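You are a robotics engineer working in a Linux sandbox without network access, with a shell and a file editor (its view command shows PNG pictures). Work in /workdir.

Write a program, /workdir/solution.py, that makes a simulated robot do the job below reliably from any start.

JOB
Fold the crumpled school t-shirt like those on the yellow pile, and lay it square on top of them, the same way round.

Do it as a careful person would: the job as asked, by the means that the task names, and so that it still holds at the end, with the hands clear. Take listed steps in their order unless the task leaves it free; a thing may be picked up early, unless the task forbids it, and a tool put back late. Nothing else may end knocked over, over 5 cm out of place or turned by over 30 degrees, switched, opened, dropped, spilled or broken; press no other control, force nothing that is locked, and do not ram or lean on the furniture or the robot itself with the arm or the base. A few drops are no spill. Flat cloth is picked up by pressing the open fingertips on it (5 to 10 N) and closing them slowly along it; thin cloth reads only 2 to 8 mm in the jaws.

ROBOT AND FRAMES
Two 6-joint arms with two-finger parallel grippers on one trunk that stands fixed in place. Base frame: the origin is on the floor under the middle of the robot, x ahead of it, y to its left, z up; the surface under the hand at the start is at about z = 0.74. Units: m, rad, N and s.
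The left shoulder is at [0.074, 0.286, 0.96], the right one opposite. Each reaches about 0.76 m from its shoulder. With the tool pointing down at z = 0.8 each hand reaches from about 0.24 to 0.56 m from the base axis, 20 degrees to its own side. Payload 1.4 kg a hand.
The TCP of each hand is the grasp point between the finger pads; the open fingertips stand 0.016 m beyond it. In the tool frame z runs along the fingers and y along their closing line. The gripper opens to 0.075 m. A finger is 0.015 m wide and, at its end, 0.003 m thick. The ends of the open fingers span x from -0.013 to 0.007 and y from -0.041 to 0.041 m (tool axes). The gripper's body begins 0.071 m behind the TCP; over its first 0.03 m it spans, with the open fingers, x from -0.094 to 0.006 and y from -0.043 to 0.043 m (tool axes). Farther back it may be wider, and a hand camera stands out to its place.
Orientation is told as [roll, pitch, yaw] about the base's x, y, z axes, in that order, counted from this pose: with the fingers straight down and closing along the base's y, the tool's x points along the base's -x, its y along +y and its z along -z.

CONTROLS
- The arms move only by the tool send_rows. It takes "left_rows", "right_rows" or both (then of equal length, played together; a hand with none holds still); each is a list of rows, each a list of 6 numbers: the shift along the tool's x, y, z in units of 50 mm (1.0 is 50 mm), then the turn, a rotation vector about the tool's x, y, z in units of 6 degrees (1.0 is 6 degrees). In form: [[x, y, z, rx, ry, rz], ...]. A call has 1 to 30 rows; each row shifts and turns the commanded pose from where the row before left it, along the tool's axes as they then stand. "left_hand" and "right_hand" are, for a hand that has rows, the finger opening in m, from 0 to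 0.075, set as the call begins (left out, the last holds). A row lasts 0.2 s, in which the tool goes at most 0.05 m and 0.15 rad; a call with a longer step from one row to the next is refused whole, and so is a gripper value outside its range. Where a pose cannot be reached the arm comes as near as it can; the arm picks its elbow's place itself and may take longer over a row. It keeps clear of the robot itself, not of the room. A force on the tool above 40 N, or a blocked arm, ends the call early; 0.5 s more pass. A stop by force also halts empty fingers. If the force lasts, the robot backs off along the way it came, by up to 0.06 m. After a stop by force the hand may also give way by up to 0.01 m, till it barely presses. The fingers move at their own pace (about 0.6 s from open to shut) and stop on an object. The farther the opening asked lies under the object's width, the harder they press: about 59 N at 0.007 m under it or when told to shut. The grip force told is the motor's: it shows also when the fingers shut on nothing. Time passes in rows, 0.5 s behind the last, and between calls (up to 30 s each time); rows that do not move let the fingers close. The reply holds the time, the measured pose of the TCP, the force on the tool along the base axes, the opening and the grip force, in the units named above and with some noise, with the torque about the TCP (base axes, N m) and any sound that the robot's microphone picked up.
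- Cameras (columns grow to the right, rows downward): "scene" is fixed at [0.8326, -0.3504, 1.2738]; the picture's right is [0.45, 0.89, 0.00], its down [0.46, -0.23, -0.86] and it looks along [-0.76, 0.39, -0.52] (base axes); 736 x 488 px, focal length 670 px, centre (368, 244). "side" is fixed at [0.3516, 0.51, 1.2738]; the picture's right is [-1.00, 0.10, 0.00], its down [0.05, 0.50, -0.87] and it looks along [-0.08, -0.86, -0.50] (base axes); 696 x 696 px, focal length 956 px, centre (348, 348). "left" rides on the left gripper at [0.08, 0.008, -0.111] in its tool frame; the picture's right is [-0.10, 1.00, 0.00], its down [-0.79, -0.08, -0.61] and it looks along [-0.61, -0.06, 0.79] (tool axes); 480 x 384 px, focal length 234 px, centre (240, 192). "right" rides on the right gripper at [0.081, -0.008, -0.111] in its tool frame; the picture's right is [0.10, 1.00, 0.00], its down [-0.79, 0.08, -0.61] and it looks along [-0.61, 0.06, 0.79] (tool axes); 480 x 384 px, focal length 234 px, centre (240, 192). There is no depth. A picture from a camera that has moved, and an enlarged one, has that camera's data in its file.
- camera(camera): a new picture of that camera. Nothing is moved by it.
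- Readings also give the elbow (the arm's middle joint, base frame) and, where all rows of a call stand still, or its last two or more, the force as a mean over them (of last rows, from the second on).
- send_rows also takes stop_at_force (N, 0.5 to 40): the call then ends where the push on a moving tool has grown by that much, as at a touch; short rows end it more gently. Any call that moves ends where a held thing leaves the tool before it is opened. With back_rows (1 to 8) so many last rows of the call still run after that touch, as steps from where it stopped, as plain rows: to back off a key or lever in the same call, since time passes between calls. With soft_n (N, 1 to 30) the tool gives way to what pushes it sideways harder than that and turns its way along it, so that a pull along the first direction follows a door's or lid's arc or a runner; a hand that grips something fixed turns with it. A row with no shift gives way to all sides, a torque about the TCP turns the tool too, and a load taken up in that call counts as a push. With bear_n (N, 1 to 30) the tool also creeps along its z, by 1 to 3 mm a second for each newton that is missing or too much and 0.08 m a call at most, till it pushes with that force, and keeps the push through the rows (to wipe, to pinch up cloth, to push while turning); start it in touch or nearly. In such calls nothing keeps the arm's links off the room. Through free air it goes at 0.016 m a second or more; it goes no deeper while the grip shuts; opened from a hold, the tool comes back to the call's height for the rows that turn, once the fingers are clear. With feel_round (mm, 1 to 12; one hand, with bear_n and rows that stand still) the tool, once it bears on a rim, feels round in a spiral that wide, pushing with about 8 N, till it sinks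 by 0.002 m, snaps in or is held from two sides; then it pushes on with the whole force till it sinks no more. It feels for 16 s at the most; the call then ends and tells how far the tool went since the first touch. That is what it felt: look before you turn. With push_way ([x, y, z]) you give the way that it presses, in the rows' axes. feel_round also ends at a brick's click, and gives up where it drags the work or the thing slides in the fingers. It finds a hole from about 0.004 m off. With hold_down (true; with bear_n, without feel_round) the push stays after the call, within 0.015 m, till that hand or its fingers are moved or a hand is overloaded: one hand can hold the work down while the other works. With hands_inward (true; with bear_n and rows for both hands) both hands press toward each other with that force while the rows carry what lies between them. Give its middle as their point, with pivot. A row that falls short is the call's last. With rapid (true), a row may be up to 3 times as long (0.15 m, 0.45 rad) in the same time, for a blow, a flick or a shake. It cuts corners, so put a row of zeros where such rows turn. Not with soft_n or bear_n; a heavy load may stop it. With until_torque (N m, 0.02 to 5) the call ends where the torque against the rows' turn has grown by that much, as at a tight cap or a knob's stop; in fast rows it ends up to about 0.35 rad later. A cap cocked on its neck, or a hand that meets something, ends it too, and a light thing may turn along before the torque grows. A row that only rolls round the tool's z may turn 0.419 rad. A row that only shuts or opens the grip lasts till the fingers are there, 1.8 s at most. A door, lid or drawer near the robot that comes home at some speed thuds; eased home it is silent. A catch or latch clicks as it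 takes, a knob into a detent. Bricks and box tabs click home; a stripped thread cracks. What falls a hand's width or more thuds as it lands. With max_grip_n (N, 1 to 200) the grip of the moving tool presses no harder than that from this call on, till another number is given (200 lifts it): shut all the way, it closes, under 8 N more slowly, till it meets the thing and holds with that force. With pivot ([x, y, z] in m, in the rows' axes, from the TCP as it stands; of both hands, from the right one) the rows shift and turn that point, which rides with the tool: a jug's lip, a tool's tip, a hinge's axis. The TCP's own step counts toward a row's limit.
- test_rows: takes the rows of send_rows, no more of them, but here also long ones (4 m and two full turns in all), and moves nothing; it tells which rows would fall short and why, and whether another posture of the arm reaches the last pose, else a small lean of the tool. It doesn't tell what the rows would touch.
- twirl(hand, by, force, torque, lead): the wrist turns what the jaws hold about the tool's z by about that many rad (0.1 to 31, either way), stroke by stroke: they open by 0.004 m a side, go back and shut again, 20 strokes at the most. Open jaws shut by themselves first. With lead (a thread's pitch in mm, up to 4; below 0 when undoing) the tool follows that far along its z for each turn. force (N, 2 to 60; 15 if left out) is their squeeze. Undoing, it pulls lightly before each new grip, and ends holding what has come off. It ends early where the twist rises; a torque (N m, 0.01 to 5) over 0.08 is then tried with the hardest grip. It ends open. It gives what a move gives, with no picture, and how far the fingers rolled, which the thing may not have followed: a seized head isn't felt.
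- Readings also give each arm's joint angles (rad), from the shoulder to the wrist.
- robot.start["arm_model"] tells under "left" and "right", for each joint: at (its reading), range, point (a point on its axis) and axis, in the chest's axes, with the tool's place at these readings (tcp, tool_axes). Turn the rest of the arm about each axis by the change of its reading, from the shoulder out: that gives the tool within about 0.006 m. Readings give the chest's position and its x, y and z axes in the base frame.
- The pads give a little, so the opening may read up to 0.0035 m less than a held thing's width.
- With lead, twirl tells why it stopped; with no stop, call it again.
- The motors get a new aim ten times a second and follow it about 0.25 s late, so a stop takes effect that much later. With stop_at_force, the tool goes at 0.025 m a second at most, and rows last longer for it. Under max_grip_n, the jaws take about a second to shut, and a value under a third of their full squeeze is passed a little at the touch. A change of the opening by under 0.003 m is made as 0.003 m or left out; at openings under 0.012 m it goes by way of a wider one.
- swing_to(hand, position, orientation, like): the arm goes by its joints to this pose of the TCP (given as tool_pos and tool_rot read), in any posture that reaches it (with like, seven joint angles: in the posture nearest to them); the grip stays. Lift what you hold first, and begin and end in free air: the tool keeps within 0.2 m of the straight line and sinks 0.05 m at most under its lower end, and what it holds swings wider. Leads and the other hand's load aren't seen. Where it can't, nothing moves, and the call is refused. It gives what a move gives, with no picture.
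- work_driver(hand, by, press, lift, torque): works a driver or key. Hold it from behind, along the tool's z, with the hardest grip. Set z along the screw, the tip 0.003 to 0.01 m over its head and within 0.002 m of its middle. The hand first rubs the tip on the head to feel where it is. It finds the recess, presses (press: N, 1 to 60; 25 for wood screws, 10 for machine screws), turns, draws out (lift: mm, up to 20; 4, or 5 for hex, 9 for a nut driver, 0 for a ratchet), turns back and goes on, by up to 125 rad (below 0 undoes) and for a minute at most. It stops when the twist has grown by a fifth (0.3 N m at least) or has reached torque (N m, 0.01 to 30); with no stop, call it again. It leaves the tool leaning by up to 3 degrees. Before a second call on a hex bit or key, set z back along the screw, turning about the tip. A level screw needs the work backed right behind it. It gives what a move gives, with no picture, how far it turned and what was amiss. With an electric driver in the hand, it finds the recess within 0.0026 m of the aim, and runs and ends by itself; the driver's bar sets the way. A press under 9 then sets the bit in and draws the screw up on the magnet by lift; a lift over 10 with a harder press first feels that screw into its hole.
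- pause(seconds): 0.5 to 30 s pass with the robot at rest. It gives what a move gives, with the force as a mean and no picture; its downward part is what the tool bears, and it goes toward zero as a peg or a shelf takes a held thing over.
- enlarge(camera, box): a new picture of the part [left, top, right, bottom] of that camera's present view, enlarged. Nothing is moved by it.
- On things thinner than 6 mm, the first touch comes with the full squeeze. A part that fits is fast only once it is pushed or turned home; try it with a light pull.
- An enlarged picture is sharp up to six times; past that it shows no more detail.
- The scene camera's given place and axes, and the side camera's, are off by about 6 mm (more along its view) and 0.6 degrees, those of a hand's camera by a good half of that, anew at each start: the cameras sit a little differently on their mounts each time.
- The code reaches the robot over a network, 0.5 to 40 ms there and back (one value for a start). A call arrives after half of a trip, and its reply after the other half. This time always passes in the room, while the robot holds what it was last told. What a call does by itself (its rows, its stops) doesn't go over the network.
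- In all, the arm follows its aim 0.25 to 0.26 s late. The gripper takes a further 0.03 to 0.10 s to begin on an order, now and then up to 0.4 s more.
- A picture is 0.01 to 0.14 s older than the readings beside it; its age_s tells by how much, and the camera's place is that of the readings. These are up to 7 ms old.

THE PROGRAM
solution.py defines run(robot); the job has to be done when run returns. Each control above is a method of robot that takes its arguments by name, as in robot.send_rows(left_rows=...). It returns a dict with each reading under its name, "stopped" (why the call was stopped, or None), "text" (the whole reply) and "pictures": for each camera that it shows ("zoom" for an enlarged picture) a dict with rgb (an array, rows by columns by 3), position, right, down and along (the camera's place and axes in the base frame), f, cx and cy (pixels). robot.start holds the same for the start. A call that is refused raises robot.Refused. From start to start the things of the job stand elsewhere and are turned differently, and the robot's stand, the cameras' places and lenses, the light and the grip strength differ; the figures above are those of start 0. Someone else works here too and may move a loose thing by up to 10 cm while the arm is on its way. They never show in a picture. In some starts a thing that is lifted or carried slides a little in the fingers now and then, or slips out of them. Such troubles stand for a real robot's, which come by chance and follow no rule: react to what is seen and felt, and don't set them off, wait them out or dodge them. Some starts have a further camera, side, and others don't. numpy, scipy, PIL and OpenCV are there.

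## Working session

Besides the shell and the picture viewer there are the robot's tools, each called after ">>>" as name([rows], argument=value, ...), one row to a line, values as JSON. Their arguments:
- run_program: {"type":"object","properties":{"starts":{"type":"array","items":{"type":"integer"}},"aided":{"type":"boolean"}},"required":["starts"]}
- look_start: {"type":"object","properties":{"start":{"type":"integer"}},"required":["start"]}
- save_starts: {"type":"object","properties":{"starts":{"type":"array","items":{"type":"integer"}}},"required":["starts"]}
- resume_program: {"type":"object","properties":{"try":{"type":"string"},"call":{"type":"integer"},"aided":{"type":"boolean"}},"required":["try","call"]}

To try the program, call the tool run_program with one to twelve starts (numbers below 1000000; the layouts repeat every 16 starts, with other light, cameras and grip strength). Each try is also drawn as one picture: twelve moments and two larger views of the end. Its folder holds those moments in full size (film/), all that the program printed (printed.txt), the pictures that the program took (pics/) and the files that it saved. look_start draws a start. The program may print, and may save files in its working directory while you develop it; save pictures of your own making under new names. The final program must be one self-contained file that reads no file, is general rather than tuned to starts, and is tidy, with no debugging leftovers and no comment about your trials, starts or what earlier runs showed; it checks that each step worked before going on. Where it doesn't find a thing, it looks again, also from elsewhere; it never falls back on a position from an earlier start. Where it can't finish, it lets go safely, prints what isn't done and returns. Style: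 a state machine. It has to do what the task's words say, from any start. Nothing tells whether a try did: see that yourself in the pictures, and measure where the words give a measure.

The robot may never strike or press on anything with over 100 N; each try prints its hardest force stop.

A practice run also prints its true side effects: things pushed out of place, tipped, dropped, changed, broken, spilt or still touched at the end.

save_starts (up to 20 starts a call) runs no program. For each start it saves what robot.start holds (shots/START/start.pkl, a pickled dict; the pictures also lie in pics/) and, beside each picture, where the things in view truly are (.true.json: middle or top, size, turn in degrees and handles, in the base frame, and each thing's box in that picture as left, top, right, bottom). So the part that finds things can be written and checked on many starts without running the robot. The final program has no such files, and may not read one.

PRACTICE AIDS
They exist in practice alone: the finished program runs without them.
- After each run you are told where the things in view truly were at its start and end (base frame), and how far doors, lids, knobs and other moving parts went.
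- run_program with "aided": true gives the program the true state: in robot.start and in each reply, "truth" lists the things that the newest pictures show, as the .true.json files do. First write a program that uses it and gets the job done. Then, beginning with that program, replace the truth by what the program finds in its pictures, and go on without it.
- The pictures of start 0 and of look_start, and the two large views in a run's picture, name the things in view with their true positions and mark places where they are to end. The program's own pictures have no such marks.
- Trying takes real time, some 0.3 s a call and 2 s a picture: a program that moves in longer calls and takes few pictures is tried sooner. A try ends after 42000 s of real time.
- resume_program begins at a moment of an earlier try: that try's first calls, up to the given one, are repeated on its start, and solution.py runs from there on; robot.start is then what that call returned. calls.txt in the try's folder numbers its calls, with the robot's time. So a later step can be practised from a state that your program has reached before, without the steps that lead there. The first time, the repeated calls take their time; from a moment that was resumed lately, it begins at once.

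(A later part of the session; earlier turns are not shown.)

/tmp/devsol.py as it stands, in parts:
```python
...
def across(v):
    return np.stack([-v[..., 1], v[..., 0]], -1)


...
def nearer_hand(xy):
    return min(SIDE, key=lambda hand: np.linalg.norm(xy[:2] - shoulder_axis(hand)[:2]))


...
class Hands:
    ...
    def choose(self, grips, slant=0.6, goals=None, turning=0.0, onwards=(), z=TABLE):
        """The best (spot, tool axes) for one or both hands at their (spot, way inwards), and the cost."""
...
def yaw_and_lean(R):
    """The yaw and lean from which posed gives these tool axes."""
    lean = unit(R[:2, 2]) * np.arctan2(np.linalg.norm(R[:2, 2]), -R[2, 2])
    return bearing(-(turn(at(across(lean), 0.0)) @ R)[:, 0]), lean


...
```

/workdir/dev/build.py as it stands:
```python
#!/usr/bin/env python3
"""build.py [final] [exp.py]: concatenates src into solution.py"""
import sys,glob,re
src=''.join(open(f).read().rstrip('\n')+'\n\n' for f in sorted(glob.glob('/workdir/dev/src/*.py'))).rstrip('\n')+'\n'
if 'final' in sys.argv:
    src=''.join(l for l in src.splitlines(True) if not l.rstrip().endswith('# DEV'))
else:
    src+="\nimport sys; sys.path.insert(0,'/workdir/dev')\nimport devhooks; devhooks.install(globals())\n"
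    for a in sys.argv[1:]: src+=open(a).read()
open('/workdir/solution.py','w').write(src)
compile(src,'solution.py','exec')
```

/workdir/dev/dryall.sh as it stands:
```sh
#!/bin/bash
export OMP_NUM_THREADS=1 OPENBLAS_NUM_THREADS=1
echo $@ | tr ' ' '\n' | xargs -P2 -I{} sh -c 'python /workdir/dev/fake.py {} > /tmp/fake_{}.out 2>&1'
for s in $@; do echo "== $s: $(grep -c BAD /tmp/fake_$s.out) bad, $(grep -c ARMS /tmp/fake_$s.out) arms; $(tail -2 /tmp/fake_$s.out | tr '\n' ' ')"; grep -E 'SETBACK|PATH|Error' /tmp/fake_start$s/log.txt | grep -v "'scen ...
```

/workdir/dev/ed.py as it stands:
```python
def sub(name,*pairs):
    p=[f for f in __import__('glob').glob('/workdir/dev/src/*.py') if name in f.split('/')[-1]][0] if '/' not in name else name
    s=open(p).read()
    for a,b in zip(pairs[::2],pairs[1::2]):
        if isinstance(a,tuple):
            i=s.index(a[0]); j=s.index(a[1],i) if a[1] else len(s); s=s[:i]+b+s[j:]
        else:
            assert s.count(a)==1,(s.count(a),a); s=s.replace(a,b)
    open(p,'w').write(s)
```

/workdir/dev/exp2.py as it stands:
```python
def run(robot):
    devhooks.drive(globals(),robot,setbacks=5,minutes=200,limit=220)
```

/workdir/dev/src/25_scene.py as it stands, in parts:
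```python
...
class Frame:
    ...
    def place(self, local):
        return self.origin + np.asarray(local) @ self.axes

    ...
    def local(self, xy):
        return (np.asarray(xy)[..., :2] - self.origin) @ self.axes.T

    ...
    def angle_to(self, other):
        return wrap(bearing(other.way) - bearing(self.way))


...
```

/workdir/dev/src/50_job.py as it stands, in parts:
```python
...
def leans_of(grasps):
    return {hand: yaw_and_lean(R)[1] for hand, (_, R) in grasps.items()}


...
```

```bash
sleep 30; cat /tmp/dry.txt; ps aux | grep fake.py | head -3
```

```text
== 1: 0 bad, 0 arms; None None sum 2769.1354 robot time 275 cpu 58 
PATH survey take_tip start_afresh trail trail try_span lay_down take_corners spread lay_down take_hem lay_flat first_side second_side roll stage stage stage stack square_up square_up smooth square_up
== 12: 2 bad, 0 arms; recover the folded shirt is not on the pile sum 5045.8593 robot time 435 cpu 102 
[142 204s 46] SETBACK stack the shirt is out of reach
[161 218s 53] SETBACK stack the shirt is out of reach
[180 233s 59] SETBACK stack the shirt is out of reach
[299 407s 95] SETBACK stack the shirt is out of reach
[318 421s 101] SETBACK stack the shirt is out of reach
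[334 435s 106] SETBACK stack the shirt is out of reach
PATH survey take_tip start_afresh trail trail try_span lay_down take_corners spread lay_down take_hem lay_flat first_side second_side roll stage stage stage stack ! recover stage stack ! recover stage stack ! recover stage take_tip start_afresh trail
== 7: 0 bad, 1 arms; None None sum 2946.7163 robot time 262 cpu 53 
PATH survey take_tip start_afresh trail trail try_span lay_down take_corners spread lay_down take_hem lay_flat first_side second_side roll stage stage stack square_up square_up smooth square_up
== 10: 0 bad, 0 arms; None None sum 2677.9522 robot time 279 cpu 55 
PATH survey take_tip start_afresh trail trail try_span lay_down take_corners spread lay_down take_hem lay_flat first_side second_side roll stage stage stage stack square_up square_up smooth square_up
agent     9265  0.0  0.0   4320  2632 ?        S    19:52   0:00 grep fake.py
```

```bash
cd /workdir; grep -E "\] (stack|shove|packet|pile) " /tmp/fake_start12/log.txt | grep -v truth | cut -c1-220 | head -24; grep BAD /tmp/fake_12.out | head; grep ARMS /tmp/fake_7.out; grep -h "\] stack " runs/036_start{92,108}/log.txt; sed -n 1,200p dev/fake.py | grep -n -i -E "pile|12" | head -20
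```

```text
[27 18s 12] pile [ 0.687 -0.253] [0.709 0.705] 0.7802204540098405 0.21524733501545493 0.17734780592901025 [-0.035 -0.   ] 1.005510540483728
[105 144s 35] packet [0.402 0.05 ] [-0.157 -0.988] [0.42  0.182 0.997 0.004] [0.068 0.001] 0.7407553236901249
[120 169s 38] pile [ 0.686 -0.254] [0.708 0.706] 0.7807447466796428 0.21514567428566966 0.17676266410748787 [-0.035 -0.   ] 1.0016375991691315
[123 174s 39] packet [0.417 0.136] [-0.132 -0.991] [0.22  0.185 1.001 0.002] [-0.035  0.   ] 0.7434905420061545
[123 174s 42] shove left 11 13 [ 1.92   0.167 -0.459] [-1.171  0.299 -0.707] hold [-0.065  0.015] [ 0.622 -0.017  0.74 ] -3.09 [0.061 0.28 ]
[133 192s 43] packet [0.638 0.05 ] [0.061 0.998] [0.22  0.182 1.    0.002] [-0.035  0.   ] 0.7439220149726298
[133 192s 45] shove left 13 13 [-0.524  0.484 -0.279] [-0.405  0.706 -0.302] hold [-0.006  0.021] [0.667 0.031 0.74 ] 0.12 [-0.009 -0.049]
[142 204s 46] packet [0.682 0.042] [-0.083  0.997] [0.217 0.18  1.001 0.002] [-0.035 -0.   ] 0.741748357033406
[142 204s 46] stack right None [ 0.701 -0.061] [ 0.623 -0.331]
[149 210s 48] pile [ 0.687 -0.254] [0.708 0.706] 0.7804058260261854 0.21512478919053818 0.1775478106173464 [-0.035  0.   ] 1.00275074872606
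[161 218s 53] packet [0.682 0.042] [-0.084  0.996] [0.217 0.181 1.001 0.002] [-0.035 -0.   ] 0.7417188995045046
[161 218s 53] stack right None [ 0.701 -0.061] [ 0.624 -0.331]
[168 224s 55] pile [ 0.687 -0.254] [0.709 0.705] 0.7802549280637138 0.21522529273491173 0.17810101551536406 [-0.035  0.   ] 1.0012563131667997
[180 233s 59] packet [0.682 0.042] [-0.084  0.996] [0.217 0.181 1.    0.002] [-0.035 -0.   ] 0.7417163683039083
[180 233s 59] stack right None [ 0.701 -0.061] [ 0.624 -0.331]
[187 238s 61] pile [ 0.687 -0.254] [0.708 0.706] 0.779954378537488 0.21512728620007843 0.17825239805526968 [-0.035  0.001] 1.0029479615458057
[199 247s 66] packet [0.682 0.042] [-0.084  0.996] [0.217 0.181 1.    0.002] [-0.035 -0.   ] 0.7417157506442179
[262 348s 83] packet [0.402 0.05 ] [-0.157 -0.988] [0.42  0.182 0.997 0.004] [0.068 0.   ] 0.7406987405717003
[277 373s 86] pile [ 0.687 -0.253] [0.707 0.707] 0.7794356541204797 0.2165407805441552 0.17679918792945723 [-0.036  0.   ] 1.0015611085738954
[280 377s 87] packet [0.417 0.136] [-0.139 -0.99 ] [0.221 0.183 1.    0.002] [-0.035  0.001] 0.7435829746617294
[280 377s 89] shove left 11 13 [ 1.92   0.167 -0.459] [-1.162  0.305 -0.705] hold [-0.065  0.014] [ 0.624 -0.017  0.74 ] -3.08 [0.058 0.282]
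[290 395s 91] packet [0.638 0.051] [0.058 0.998] [0.219 0.182 1.    0.002] [-0.035 -0.   ] 0.7432317776571393
[290 395s 93] shove left 13 13 [-0.524  0.484 -0.279] [-0.406  0.706 -0.303] hold [-0.006  0.021] [0.667 0.032 0.74 ] 0.12 [-0.01 -0.05]
[299 407s 94] packet [0.682 0.042] [-0.083  0.997] [0.217 0.18  1.001 0.002] [-0.035 -0.001] 0.7417542782056168
BAD 126.5 right [ 0.284 -0.094  0.775] [ 1.06  0.59  2.07  0.59 -0.35 -1.12] 0.676 -0.006
BAD 330.8 right [ 0.283 -0.094  0.775] [ 1.06  0.59  2.07  0.59 -0.35 -1.12] 0.675 -0.006
ARMS 179.7 0.002
[159 277s 2435] stack right [0.184 0.772 0.144] [ 0.686 -0.078] [ 0.617 -0.323]
[383 696s 5064] stack right [-0.054  0.697 -0.037] [ 0.668 -0.078] [ 0.616 -0.325]
[183 296s 2490] stack right [0.122 0.78  0.096] [ 0.693 -0.069] [ 0.615 -0.326]
5:ns={'__name__':'solution'}; exec(compile(open('/workdir/solution.py').read(),'solution.py','exec'),ns); globals().update({k:v for k,v in ns.items() if k!='__name__'})
6:PILE={0:(.355,-.465,0),1:(.355,-.715,0),2:(.305,-.415,0),3:(.305,-.715,0),9:(.305,-.115,0),4:(.715,.305,90),13:(.815,.305,90),12:(.686,-.254,45),5:(.405,-.665,0),6:(.405,-.515,0),7:(.405,-.415,0),8:(.405,-.315,0),10:(.405,-.715,0)}[S%16]
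8:TEX=np.exp(blur(rng.normal(size=G.shape),2)*0.12)[...,None]*np.array([190,180,160])
9:w=heading(np.radians(PILE[2])); P=lambda a,b: np.array(PILE[:2])+np.multiply.outer(a,w)+np.multiply.outer(b,across(w))
45:        p,R=s.pose[camera]; sd=SIDE[camera]; ax=np.array([[-0.1*sd,.995,0],[-.785,-.079*sd,-.615],[-.612,-.061*sd,.789]])@R.T; c=p+R@(HAND_CAMERA+[0,.008*sd,0])
```

```bash
cd /workdir; cat > /tmp/e2.py <<'EOF'
import sys; sys.path.insert(0,'/workdir/dev')
from ed import sub
sub('50_job',
"        if in_line and -0.002 - 0.4 * allowed < along < 0.05:\n","        if in_line and -0.002 - 0.4 * allowed < along < 0.05 and self.fold_grasps()[0]:\n",
"    def stage(self):",
'''    def fold_grasps(self, aside=0.0):
        """Grasps for the packet's fold, so far aside from its middle; and where on the pile that place belongs."""
        packet, pile, hand = self.packet, self.pile, nearer_hand(self.pile.origin)
        spot, goal = packet.place((0.004 - packet.length / 2, aside)), pile.place((0.01 - packet.length / 2, aside))
        return self.hands.choose({hand: (spot, across(packet.way))}, 0.5, {hand: goal}, packet.angle_to(pile))[0], goal

    def stage(self):''',
("        swing, aside = packet.angle_to(pile), 0.0","        way = np.c_[shares"),
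'''        # The pinch is set a little aside, by the tool's lean, so that the packet trails straight.
        middle = self.fold_grasps()
        aside = self.fold_grasps(0.005 + 0.02 * leans_of(middle[0])[hand] @ across(packet.way))
        grasps, goal = aside if aside[0] else middle
        spot, swing = grasps[hand][0], packet.angle_to(pile)
''',
"hand, grasps and np.r_[yaw_and_lean(grasps[hand][1])], spot, goal)","hand, np.r_[yaw_and_lean(grasps[hand][1])], spot, goal, packet.local(spot))")
EOF
python /tmp/e2.py; python dev/build.py dev/exp2.py; dev/dryall.sh 12 9 3 8; grep -h "\] stack " /tmp/fake_start{12,9,3,8}/log.txt
```

```text
== 12: 1 bad, 0 arms; None None sum 2882.6993 robot time 262 cpu 49 
PATH survey take_tip start_afresh trail trail try_span lay_down take_corners spread lay_down take_hem lay_flat first_side second_side roll stage stage stage stack square_up square_up smooth square_up
== 9: 5 bad, 0 arms; None None sum 2806.8493 robot time 257 cpu 50 
PATH survey take_tip start_afresh trail trail try_span lay_down take_corners spread lay_down take_hem lay_flat first_side second_side roll stage stage stack square_up square_up smooth square_up
== 3: 0 bad, 0 arms; None None sum 3003.7817 robot time 288 cpu 58 
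PATH survey take_tip start_afresh trail trail try_span lay_down take_corners spread lay_down take_hem lay_flat first_side second_side roll stage stage stage stack square_up square_up smooth square_up
== 8: 0 bad, 0 arms; None None sum 2625.3044 robot time 243 cpu 53 
PATH survey take_tip start_afresh trail trail try_span lay_down take_corners spread lay_down take_hem lay_flat first_side second_side roll stage stage stack square_up square_up smooth square_up
[142 204s 43] stack right [0.345 0.739 0.265] [ 0.691 -0.062] [ 0.616 -0.323] [-0.105  0.   ]
[145 205s 44] stack right [1.515 0.    0.   ] [ 0.464 -0.107] [ 0.205 -0.108] [-0.106  0.005]
[164 231s 53] stack right [-1.631 -0.032 -0.523] [ 0.464 -0.718] [ 0.206 -0.72 ] [-0.105 -0.005]
[133 191s 49] stack right [1.507 0.    0.   ] [ 0.563 -0.307] [ 0.304 -0.31 ] [-0.106  0.005]
```

```bash
cd /workdir; grep BAD /tmp/fake_9.out /tmp/fake_12.out; grep -n "BAD" dev/fake.py | cut -c1-260; grep -E "STATE" /tmp/fake_start9/log.txt | tail -14; grep -E "STATE" /tmp/fake_start12/log.txt | tail -14
```

```text
/tmp/fake_9.out:BAD 210.1 right [ 0.225 -0.111  0.835] [ 1.09  0.12  2.34  0.56 -0.23 -0.49] 0.411 -0.007
/tmp/fake_9.out:BAD 210.1 right [ 0.215 -0.111  0.827] [ 1.04  0.17  2.3   0.61 -0.11 -0.53] 0.451 -0.007
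/tmp/fake_9.out:BAD 210.1 right [ 0.206 -0.111  0.819] [ 1.    0.23  2.26  0.67  0.02 -0.57] 0.491 -0.007
/tmp/fake_9.out:BAD 213.4 right [ 0.206 -0.111  0.819] [ 1.    0.23  2.26  0.67  0.02 -0.57] 0.491 -0.007
/tmp/fake_9.out:BAD 214.1 right [ 0.206 -0.111  0.862] [ 1.01  0.13  2.18  0.84  0.01 -0.56] 0.571 -0.007
/tmp/fake_12.out:BAD 126.5 right [ 0.284 -0.094  0.775] [ 1.06  0.59  2.07  0.59 -0.35 -1.12] 0.676 -0.006
38:                if ins<0 or og<-0.005: print('BAD',round(s.t,1),h,s.pose[h][0].round(3),q.round(2),round(ins,3),round(og,3))
[97 131s 29] STATE first_side
[108 151s 34] STATE take_stock
[108 151s 34] STATE second_side
[119 167s 36] STATE take_stock
[119 167s 36] STATE roll
[136 188s 40] STATE take_stock
[136 188s 40] STATE stage
[145 205s 44] STATE take_stock
[145 205s 44] STATE stage
[145 205s 44] STATE stack
[152 215s 45] STATE square_up
[164 226s 47] STATE square_up
[170 232s 50] STATE smooth
[185 248s 50] STATE square_up
[94 131s 30] STATE second_side
[105 144s 31] STATE take_stock
[105 144s 32] STATE roll
[123 174s 35] STATE take_stock
[123 174s 35] STATE stage
[133 192s 39] STATE take_stock
[133 192s 39] STATE stage
[142 204s 42] STATE take_stock
[142 204s 43] STATE stage
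[142 204s 43] STATE stack
[149 215s 43] STATE square_up
[161 228s 46] STATE square_up
[167 234s 48] STATE smooth
[182 253s 49] STATE square_up
```

```bash
cd /workdir; python dev/build.py final; awk 'length>120' solution.py | head; grep -c DEV solution.py; wc -l solution.py; cp solution.py dev/final_v11.py; rm -rf dev/src_v11; cp -r dev/src dev/src_v11; head -12 dev/replay.py | cut -c1-200; head -8 dev/rp2.py | cut -c1-200; ls runs/033_start64 runs/033_start64/pics | head -20; head -12 runs/033_start64/calls.txt | cut -c1-200; python -m pyflakes solution.py 2>&1 | head; df -h /workdir | tail -1
```

```text
0
1983 solution.py
"""replay.py state.z ... : runs one state kinematically, printing bad rows"""
import sys,os; A=[os.path.abspath(a) for a in sys.argv[1:]]; sys.path.insert(0,'/workdir/dev'); os.makedirs('/tmp/rp',exist_ok=True); os.chdir('/tmp/rp')
ns={'__name__':'solution'}; exec(compile(open('/workdir/solution.py').read(),'solution.py','exec'),ns); globals().update({k:v for k,v in ns.items() if k!='__name__'})
import devhooks,time,traceback
class Stop(Exception): pass
class Kin:
    class Refused(Exception): pass
    def __init__(s,job): s.job=job; s.pose={h:job.hands[h].aim for h in SIDE}; s.w={h:job.hands[h].width for h in SIDE}; s.start={}; s.t=0
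    def send_rows(s,**k):
        track={h:[inverse(h,*s.pose[h])] for h in SIDE}
        for h in SIDE:
            if h+'_hand' in k: s.w[h]=max(k[h+'_hand'],0.003)
"""rp2.py state.z : replays one state kinematically with the try's own code, printing joints and lowest balls"""
import sys,os; f=os.path.abspath(sys.argv[1]); sys.argv=sys.argv[:1]
exec(open('/workdir/dev/replay.py').read().split('for f in A:')[0])
old=Kin.send_rows
def sr(s,**k):
    r=old(s,**k)
    for h in SIDE:
        if h+'_rows' in k:
runs/033_start64:
calls.txt
film.png
printed.txt
solution.py
1 1.7 s send_rows
2 1.7 s camera
3 1.7 s camera
4 3.9 s send_rows
5 3.9 s camera
6 3.9 s camera
7 5.8 s send_rows
8 5.8 s camera
9 5.8 s camera
10 7.9 s send_rows
11 7.9 s camera
12 7.9 s camera
python3.13: No module named pyflakes
/dev/vda        252G   14G   68G  17% /ls: cannot access 'runs/033_start64/pics': No such file or directory
```

```bash
cd /workdir; cat dev/lasts.py dev/filmends.py | cut -c1-220; ls runs/033_start6[4-6] runs/036_start80 | head -40; cat runs/033_start66/printed.txt | head
```

```text
"""last hand-camera pictures of each try, cropped round the yellow stack"""
import sys,glob,os,json
import numpy as np, cv2
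from PIL import Image, ImageDraw
run=sys.argv[1]; n=int(sys.argv[2]); starts=sys.argv[3:]
S=320; tiles=[]
for s in starts:
    fs=[f for f in sorted(glob.glob(f'/workdir/runs/{run}_start{s}/pics/*.png'),key=lambda f:int(os.path.basename(f).split('_')[0])) if f.endswith(('left.png','right.png'))][-n:]
    for f in fs:
        im=np.asarray(Image.open(f).convert('RGB')); g=im.astype(float)+1
        m=((g[...,0]/g[...,2]>2.0)&(g[...,0]>60)).astype('u1'); k,lab,st,c=cv2.connectedComponentsWithStats(m)
        if k>1:
            i=1+st[1:,4].argmax(); x,y,w,h=st[i,:4]; r=max(w,h)*0.58; cx,cy=x+w/2,y+h/2
        else: r,cx,cy=200,240,192
        t=Image.fromarray(im).crop((int(cx-r),int(cy-r),int(cx+r),int(cy+r))).resize((S,S),Image.LANCZOS)
        ImageDraw.Draw(t).text((4,4),f'{s} {os.path.basename(f)[:-4]}',fill=(255,0,0)); tiles.append(t)
C=6; out=Image.new('RGB',(S*C,S*((len(tiles)+C-1)//C)))
for i,im in enumerate(tiles): out.paste(im,(S*(i%C),S*(i//C)))
out.save('/tmp/v.png')
import sys
from PIL import Image, ImageDraw
run=sys.argv[1]; starts=sys.argv[2:]; W,H=480,300
out=Image.new('RGB',(W*4,H*((len(starts)+3)//4)))
for i,s in enumerate(starts):
    im=Image.open(f'/workdir/runs/{run}_start{s}/film.png').convert('RGB').crop((640,600,1280,1000)).resize((W,H),Image.LANCZOS)
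    ImageDraw.Draw(im).text((4,4),s,fill=(255,0,0)); out.paste(im,(W*(i%4),H*(i//4)))
out.save('/tmp/v.png')
runs/033_start64:
calls.txt
film.png
printed.txt
solution.py

runs/033_start65:
calls.txt
film.png
printed.txt
solution.py

runs/033_start66:
calls.txt
film.png
printed.txt
solution.py

runs/036_start80:
calls.txt
film
film.png
log.txt
m0027_survey.pkl
m0027_survey.png
m0030_stock.pkl
m0030_stock.png
m0040_trail.pkl
m0040_trail.png
m0051_trail.pkl
m0051_trail.png
m0068_stock.pkl
m0068_stock.png
m0079_stock.pkl
m0079_stock.png
m0093_first.pkl
m0093_first.png
m0104_packet.pkl
m0104_packet.png
m0122_packet.pkl
the shirt lies folded on the pile
```

>>> run_program(starts=[96,97,98,99,101,102,103,104,105,106,107,124], aided=false)

```text
start 96: the program ran to its end; ended at 588 s after 332 calls; force stops 0; side effects: none; picture: runs/037_start96/film.png
truly, at the start (base frame, m): yellow school t-shirt middle [0.441, -0.003, 0.77], its own corners (two of the hem, then the upper outer ends) [[0.405, 0.003, 0.741], [0.405, 0.061, 0.742], [0.392, 0.022, 0.763], [0.475, 0.002, 0.741]], the middle of its top edge [0.464, 0.065, 0.743], 21% lying open; folded school t-shirt middle [0.355, -0.465, 0.771], turned -89.0 degrees; folded school t-shirt middle [0.365, -0.461, 0.75], turned -91.0 degrees
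truly, at the end (base frame, m): yellow school t-shirt middle [0.346, -0.467, 0.793], its own corners (two of the hem, then the upper outer ends) [[0.421, -0.444, 0.792], [0.415, -0.503, 0.791], [0.412, -0.437, 0.793], [0.395, -0.509, 0.795]], the middle of its top edge [0.469, -0.457, 0.782], 30% lying open; folded school t-shirt middle [0.355, -0.465, 0.771], turned -89.0 degrees; folded school t-shirt middle [0.365, -0.461, 0.75], turned -91.0 degrees
the folds are not neat
the shirt lies folded on the pile

start 97: the program ran to its end; ended at 400 s after 233 calls; force stops 0; side effects: none; picture: runs/037_start97/film.png
truly, at the start (base frame, m): yellow school t-shirt middle [0.442, -0.376, 0.77], its own corners (two of the hem, then the upper outer ends) [[0.41, -0.358, 0.741], [0.43, -0.303, 0.742], [0.405, -0.336, 0.763], [0.475, -0.383, 0.741]], the middle of its top edge [0.487, -0.32, 0.743], 21% lying open
truly, at the end (base frame, m): yellow school t-shirt middle [0.358, -0.724, 0.795], its own corners (two of the hem, then the upper outer ends) [[0.421, -0.704, 0.8], [0.449, -0.781, 0.786], [0.394, -0.765, 0.802], [0.403, -0.702, 0.793]], the middle of its top edge [0.471, -0.709, 0.773], 30% lying open; folded school t-shirt middle [0.348, -0.714, 0.771], turned -90.0 degrees; folded school t-shirt middle [0.364, -0.711, 0.75], turned -91.0 degrees
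setback: no pile is in sight
the shirt lies folded on the pile

start 98: the program ran to its end; ended at 403 s after 228 calls; force stops 1, the hardest at 40 N; side effects: none; picture: runs/037_start98/film.png
truly, at the start (base frame, m): yellow school t-shirt middle [0.399, -0.025, 0.77], its own corners (two of the hem, then the upper outer ends) [[0.363, -0.025, 0.741], [0.353, 0.032, 0.742], [0.347, -0.009, 0.763], [0.432, -0.014, 0.741]], the middle of its top edge [0.411, 0.046, 0.743], 21% lying open; folded school t-shirt middle [0.305, -0.415, 0.771], turned -89.0 degrees; folded school t-shirt middle [0.315, -0.411, 0.75], turned -91.0 degrees
truly, at the end (base frame, m): yellow school t-shirt middle [0.304, -0.415, 0.792], its own corners (two of the hem, then the upper outer ends) [[0.382, -0.363, 0.789], [0.403, -0.452, 0.788], [0.347, -0.379, 0.793], [0.348, -0.432, 0.786]], the middle of its top edge [0.414, -0.43, 0.783], 29% lying open; folded school t-shirt middle [0.305, -0.415, 0.771], turned -89.0 degrees; folded school t-shirt middle [0.315, -0.411, 0.75], turned -91.0 degrees
setback: a move was stopped: stopped in row 2 (left hand): the force on the tool passed its limit at 40 N (the readings are from after the stop); the commanded pose is now the measured one
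the shirt lies folded on the pile

start 99: the program ran to its end; ended at 1289 s after 695 calls; force stops 1, the hardest at 51 N; side effects: none; picture: runs/037_start99/film.png
truly, at the start (base frame, m): yellow school t-shirt middle [0.411, -0.283, 0.77], its own corners (two of the hem, then the upper outer ends) [[0.375, -0.276, 0.741], [0.377, -0.217, 0.742], [0.363, -0.256, 0.763], [0.445, -0.278, 0.741]], the middle of its top edge [0.437, -0.215, 0.743], 21% lying open; folded school t-shirt middle [0.305, -0.715, 0.771], turned -89.0 degrees
truly, at the end (base frame, m): yellow school t-shirt middle [0.229, -0.29, 0.758], its own corners (two of the hem, then the upper outer ends) [[0.204, -0.535, 0.742], [0.253, -0.345, 0.754], [0.242, -0.016, 0.745], [0.221, -0.431, 0.741]], the middle of its top edge [0.236, -0.194, 0.742], 28% lying open; folded school t-shirt middle [0.305, -0.715, 0.771], turned -89.0 degrees; folded school t-shirt middle [0.315, -0.711, 0.75], turned -91.0 degrees
setback: the fingers shut on nothing
the folds are not neat
setback: the shirt slipped from the fingers
setback: a move was stopped: stopped in row 3 (left hand): the force on the tool passed its limit at 51 N (the readings are from after the stop); the commanded pose is now the measured one
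not done: the shirt is not folded

start 101: the program ran to its end; ended at 1332 s after 790 calls; force stops 3, the hardest at 82 N; side effects: none; picture: runs/037_start101/film.png
truly, at the start (base frame, m): yellow school t-shirt middle [0.499, -0.33, 0.77], its own corners (two of the hem, then the upper outer ends) [[0.463, -0.323, 0.741], [0.465, -0.264, 0.742], [0.451, -0.304, 0.763], [0.533, -0.325, 0.741]], the middle of its top edge [0.524, -0.262, 0.743], 21% lying open
truly, at the end (base frame, m): yellow school t-shirt middle [0.407, -0.683, 0.792], its own corners (two of the hem, then the upper outer ends) [[0.485, -0.607, 0.788], [0.494, -0.715, 0.788], [0.458, -0.637, 0.794], [0.467, -0.716, 0.791]], the middle of its top edge [0.52, -0.675, 0.778], 29% lying open; folded school t-shirt middle [0.4, -0.668, 0.771], turned -89.0 degrees; folded school t-shirt middle [0.414, -0.661, 0.75], turned -91.0 degrees
the shirt does not lie neatly on the pile
setback: a move was stopped: stopped in row 8 (right hand): the force on the tool passed its limit at 40 N (the readings are from after the stop); the commanded pose is now the measured one
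setback: the folded shirt is out of reach
setback: the folded shirt is out of reach
setback: the folded shirt is out of reach
the folds are not neat
setback: a move was stopped: stopped in row 13 (right hand): the arm was blocked; the commanded pose is now the measured one
setback: a move was stopped: stopped in row 11 (right hand): the force on the tool passed its limit at 82 N (the readings are from after the stop); the commanded pose is now the measured one
setback: a move was stopped: stopped in row 4 (right hand): the force on the tool passed its limit at 40 N (the readings are from after the stop); the commanded pose is now the measured one
setback: a move was stopped: stopped in row 4 (right hand): the arm was blocked; the commanded pose is now the measured one
setback: a move was stopped: stopped in row 1 (right hand): the arm was blocked; the commanded pose is now the measured one
setback: a move was stopped: stopped in row 1 (right hand): the arm was blocked; the commanded pose is now the measured one
setback: a move was stopped: stopped in row 1 (right hand): the arm was blocked; the commanded pose is now the measured one
setback: a move fell short
setback: a move fell short
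setback: a move fell short
setback: a move fell short
setback: a move fell short
setback: a move fell short
setback: a move was stopped: stopped in row 1 (right hand): the arm was blocked; the commanded pose is now the measured one
the shirt lies folded on the pile

start 102: the program ran to its end; ended at 423 s after 240 calls; force stops 0; side effects: none; picture: runs/037_start102/film.png
truly, at the start (base frame, m): yellow school t-shirt middle [0.447, -0.181, 0.77], its own corners (two of the hem, then the upper outer ends) [[0.416, -0.163, 0.741], [0.437, -0.108, 0.742], [0.411, -0.141, 0.763], [0.481, -0.188, 0.741]], the middle of its top edge [0.493, -0.126, 0.743], 21% lying open; folded school t-shirt middle [0.405, -0.515, 0.771], turned -89.0 degrees; folded school t-shirt middle [0.415, -0.511, 0.75], turned -91.0 degrees
truly, at the end (base frame, m): yellow school t-shirt middle [0.414, -0.511, 0.794], its own corners (two of the hem, then the upper outer ends) [[0.508, -0.445, 0.789], [0.507, -0.557, 0.789], [0.46, -0.48, 0.786], [0.449, -0.529, 0.795]], the middle of its top edge [0.524, -0.522, 0.776], 28% lying open; folded school t-shirt middle [0.405, -0.515, 0.771], turned -89.0 degrees; folded school t-shirt middle [0.415, -0.511, 0.75], turned -91.0 degrees
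the shirt lies folded on the pile

start 103: the program ran to its end; ended at 311 s after 181 calls; force stops 0; side effects: none; picture: runs/037_start103/film.png
truly, at the start (base frame, m): yellow school t-shirt middle [0.448, -0.061, 0.77], its own corners (two of the hem, then the upper outer ends) [[0.414, -0.048, 0.741], [0.426, 0.01, 0.742], [0.406, -0.027, 0.763], [0.482, -0.062, 0.741]], the middle of its top edge [0.485, 0.001, 0.743], 21% lying open; folded school t-shirt middle [0.405, -0.415, 0.771], turned -89.0 degrees; folded school t-shirt middle [0.415, -0.411, 0.75], turned -91.0 degrees
truly, at the end (base frame, m): yellow school t-shirt middle [0.403, -0.408, 0.792], its own corners (two of the hem, then the upper outer ends) [[0.49, -0.38, 0.79], [0.494, -0.444, 0.788], [0.449, -0.369, 0.794], [0.444, -0.435, 0.793]], the middle of its top edge [0.514, -0.406, 0.785], 29% lying open; folded school t-shirt middle [0.405, -0.415, 0.771], turned -89.0 degrees; folded school t-shirt middle [0.415, -0.411, 0.75], turned -91.0 degrees
the shirt lies folded on the pile

start 104: the program ran to its end; ended at 570 s after 328 calls; force stops 1, the hardest at 40 N; side effects: none; picture: runs/037_start104/film.png
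truly, at the start (base frame, m): yellow school t-shirt middle [0.459, 0.008, 0.77], its own corners (two of the hem, then the upper outer ends) [[0.429, 0.029, 0.741], [0.454, 0.082, 0.742], [0.426, 0.052, 0.763], [0.492, -0.001, 0.741]], the middle of its top edge [0.509, 0.06, 0.743], 21% lying open; folded school t-shirt middle [0.405, -0.315, 0.771], turned -89.0 degrees; folded school t-shirt middle [0.415, -0.311, 0.75], turned -91.0 degrees
truly, at the end (base frame, m): yellow school t-shirt middle [0.403, -0.314, 0.791], its own corners (two of the hem, then the upper outer ends) [[0.504, -0.276, 0.791], [0.496, -0.35, 0.791], [0.46, -0.279, 0.791], [0.444, -0.349, 0.795]], the middle of its top edge [0.514, -0.3, 0.786], 29% lying open; folded school t-shirt middle [0.405, -0.315, 0.771], turned -89.0 degrees; folded school t-shirt middle [0.415, -0.311, 0.75], turned -91.0 degrees
the folds are not neat
setback: a move was stopped: stopped in row 2 (right hand): the force on the tool passed its limit at 40 N (the readings are from after the stop); the commanded pose is now the measured one
the shirt lies folded on the pile

start 105: the program ran to its end; ended at 422 s after 239 calls; force stops 0; side effects: none; picture: runs/037_start105/film.png
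truly, at the start (base frame, m): yellow school t-shirt middle [0.317, 0.301, 0.77], its own corners (two of the hem, then the upper outer ends) [[0.285, 0.318, 0.741], [0.304, 0.374, 0.742], [0.279, 0.34, 0.763], [0.351, 0.296, 0.741]], the middle of its top edge [0.361, 0.359, 0.743], 21% lying open; folded school t-shirt middle [0.305, -0.115, 0.771], turned -89.0 degrees; folded school t-shirt middle [0.315, -0.111, 0.75], turned -91.0 degrees
truly, at the end (base frame, m): yellow school t-shirt middle [0.294, -0.101, 0.793], its own corners (two of the hem, then the upper outer ends) [[0.371, -0.045, 0.789], [0.37, -0.131, 0.788], [0.334, -0.052, 0.792], [0.352, -0.135, 0.794]], the middle of its top edge [0.412, -0.1, 0.783], 29% lying open; folded school t-shirt middle [0.304, -0.115, 0.771], turned -89.0 degrees; folded school t-shirt middle [0.315, -0.111, 0.75], turned -91.0 degrees
the shirt lies folded on the pile

start 106: the program ran to its end; ended at 648 s after 353 calls; force stops 0; side effects: none; picture: runs/037_start106/film.png
truly, at the start (base frame, m): yellow school t-shirt middle [0.418, -0.277, 0.77], its own corners (two of the hem, then the upper outer ends) [[0.388, -0.255, 0.741], [0.414, -0.203, 0.742], [0.385, -0.233, 0.763], [0.451, -0.287, 0.741]], the middle of its top edge [0.469, -0.226, 0.743], 21% lying open
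truly, at the end (base frame, m): yellow school t-shirt middle [0.399, -0.714, 0.793], its own corners (two of the hem, then the upper outer ends) [[0.493, -0.672, 0.791], [0.501, -0.759, 0.788], [0.435, -0.675, 0.795], [0.454, -0.736, 0.787]], the middle of its top edge [0.507, -0.727, 0.784], 29% lying open; folded school t-shirt middle [0.405, -0.715, 0.771], turned -89.0 degrees; folded school t-shirt middle [0.415, -0.711, 0.75], turned -91.0 degrees
the folds are not neat
the shirt lies folded on the pile

start 107: the program ran to its end; ended at 634 s after 360 calls; force stops 0; side effects: none; picture: runs/037_start107/film.png
truly, at the start (base frame, m): yellow school t-shirt middle [0.438, -0.023, 0.77], its own corners (two of the hem, then the upper outer ends) [[0.403, -0.01, 0.741], [0.415, 0.048, 0.742], [0.395, 0.011, 0.763], [0.472, -0.024, 0.741]], the middle of its top edge [0.473, 0.04, 0.743], 21% lying open; folded school t-shirt middle [0.405, -0.415, 0.771], turned -89.0 degrees; folded school t-shirt middle [0.415, -0.411, 0.75], turned -91.0 degrees
truly, at the end (base frame, m): yellow school t-shirt middle [0.4, -0.408, 0.792], its own corners (two of the hem, then the upper outer ends) [[0.481, -0.346, 0.786], [0.49, -0.448, 0.79], [0.46, -0.367, 0.791], [0.442, -0.44, 0.792]], the middle of its top edge [0.52, -0.388, 0.782], 29% lying open; folded school t-shirt middle [0.405, -0.415, 0.771], turned -89.0 degrees; folded school t-shirt middle [0.415, -0.411, 0.75], turned -91.0 degrees
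the folds are not neat
the shirt lies folded on the pile

start 124: the program ran to its end; ended at 700 s after 403 calls; force stops 0; side effects: none; picture: runs/037_start124/film.png
truly, at the start (base frame, m): yellow school t-shirt middle [0.502, 0.113, 0.77], its own corners (two of the hem, then the upper outer ends) [[0.465, 0.109, 0.742], [0.449, 0.165, 0.742], [0.448, 0.124, 0.763], [0.533, 0.128, 0.741]], the middle of its top edge [0.505, 0.185, 0.743], 21% lying open
truly, at the end (base frame, m): yellow school t-shirt middle [0.68, -0.249, 0.793], its own corners (two of the hem, then the upper outer ends) [[0.727, -0.157, 0.793], [0.747, -0.19, 0.793], [0.681, -0.181, 0.803], [0.745, -0.248, 0.792]], the middle of its top edge [0.756, -0.174, 0.784], 27% lying open; small wash basket middle [0.283, 0.651, 0.777], turned -39.0 degrees
the shirt does not lie neatly on the pile
the shirt lies folded on the pile
```

```bash
cd /workdir; python dev/lasts.py 037 3 96 97 98 101 102 103; cp /tmp/v.png /tmp/v1.png; python dev/lasts.py 037 3 104 105 106 107 124; cp /tmp/v.png /tmp/v2.png; python dev/filmends.py 037 96 97 98 99 101 102 103 104 105 106 107 124; ls runs/037_start99 runs/037_start101; for s in 96 97 98 99 101 102 103 104 105 106 107 124; do stat -c '%y' runs/037_start$s/printed.txt; done
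```

```text
runs/037_start101:
calls.txt
film
film.png
pics
printed.txt
solution.py

runs/037_start99:
calls.txt
film
film.png
pics
printed.txt
solution.py
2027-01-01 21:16:46.558227430 +0000
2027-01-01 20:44:32.493746869 +0000
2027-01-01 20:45:48.745750085 +0000
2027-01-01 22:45:23.171097685 +0000
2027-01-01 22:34:29.334025113 +0000
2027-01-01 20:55:50.197775454 +0000
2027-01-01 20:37:28.725728995 +0000
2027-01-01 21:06:32.335067153 +0000
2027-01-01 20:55:05.190323829 +0000
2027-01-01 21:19:33.869835502 +0000
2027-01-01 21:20:16.386947821 +0000
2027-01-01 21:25:18.505850038 +0000
```

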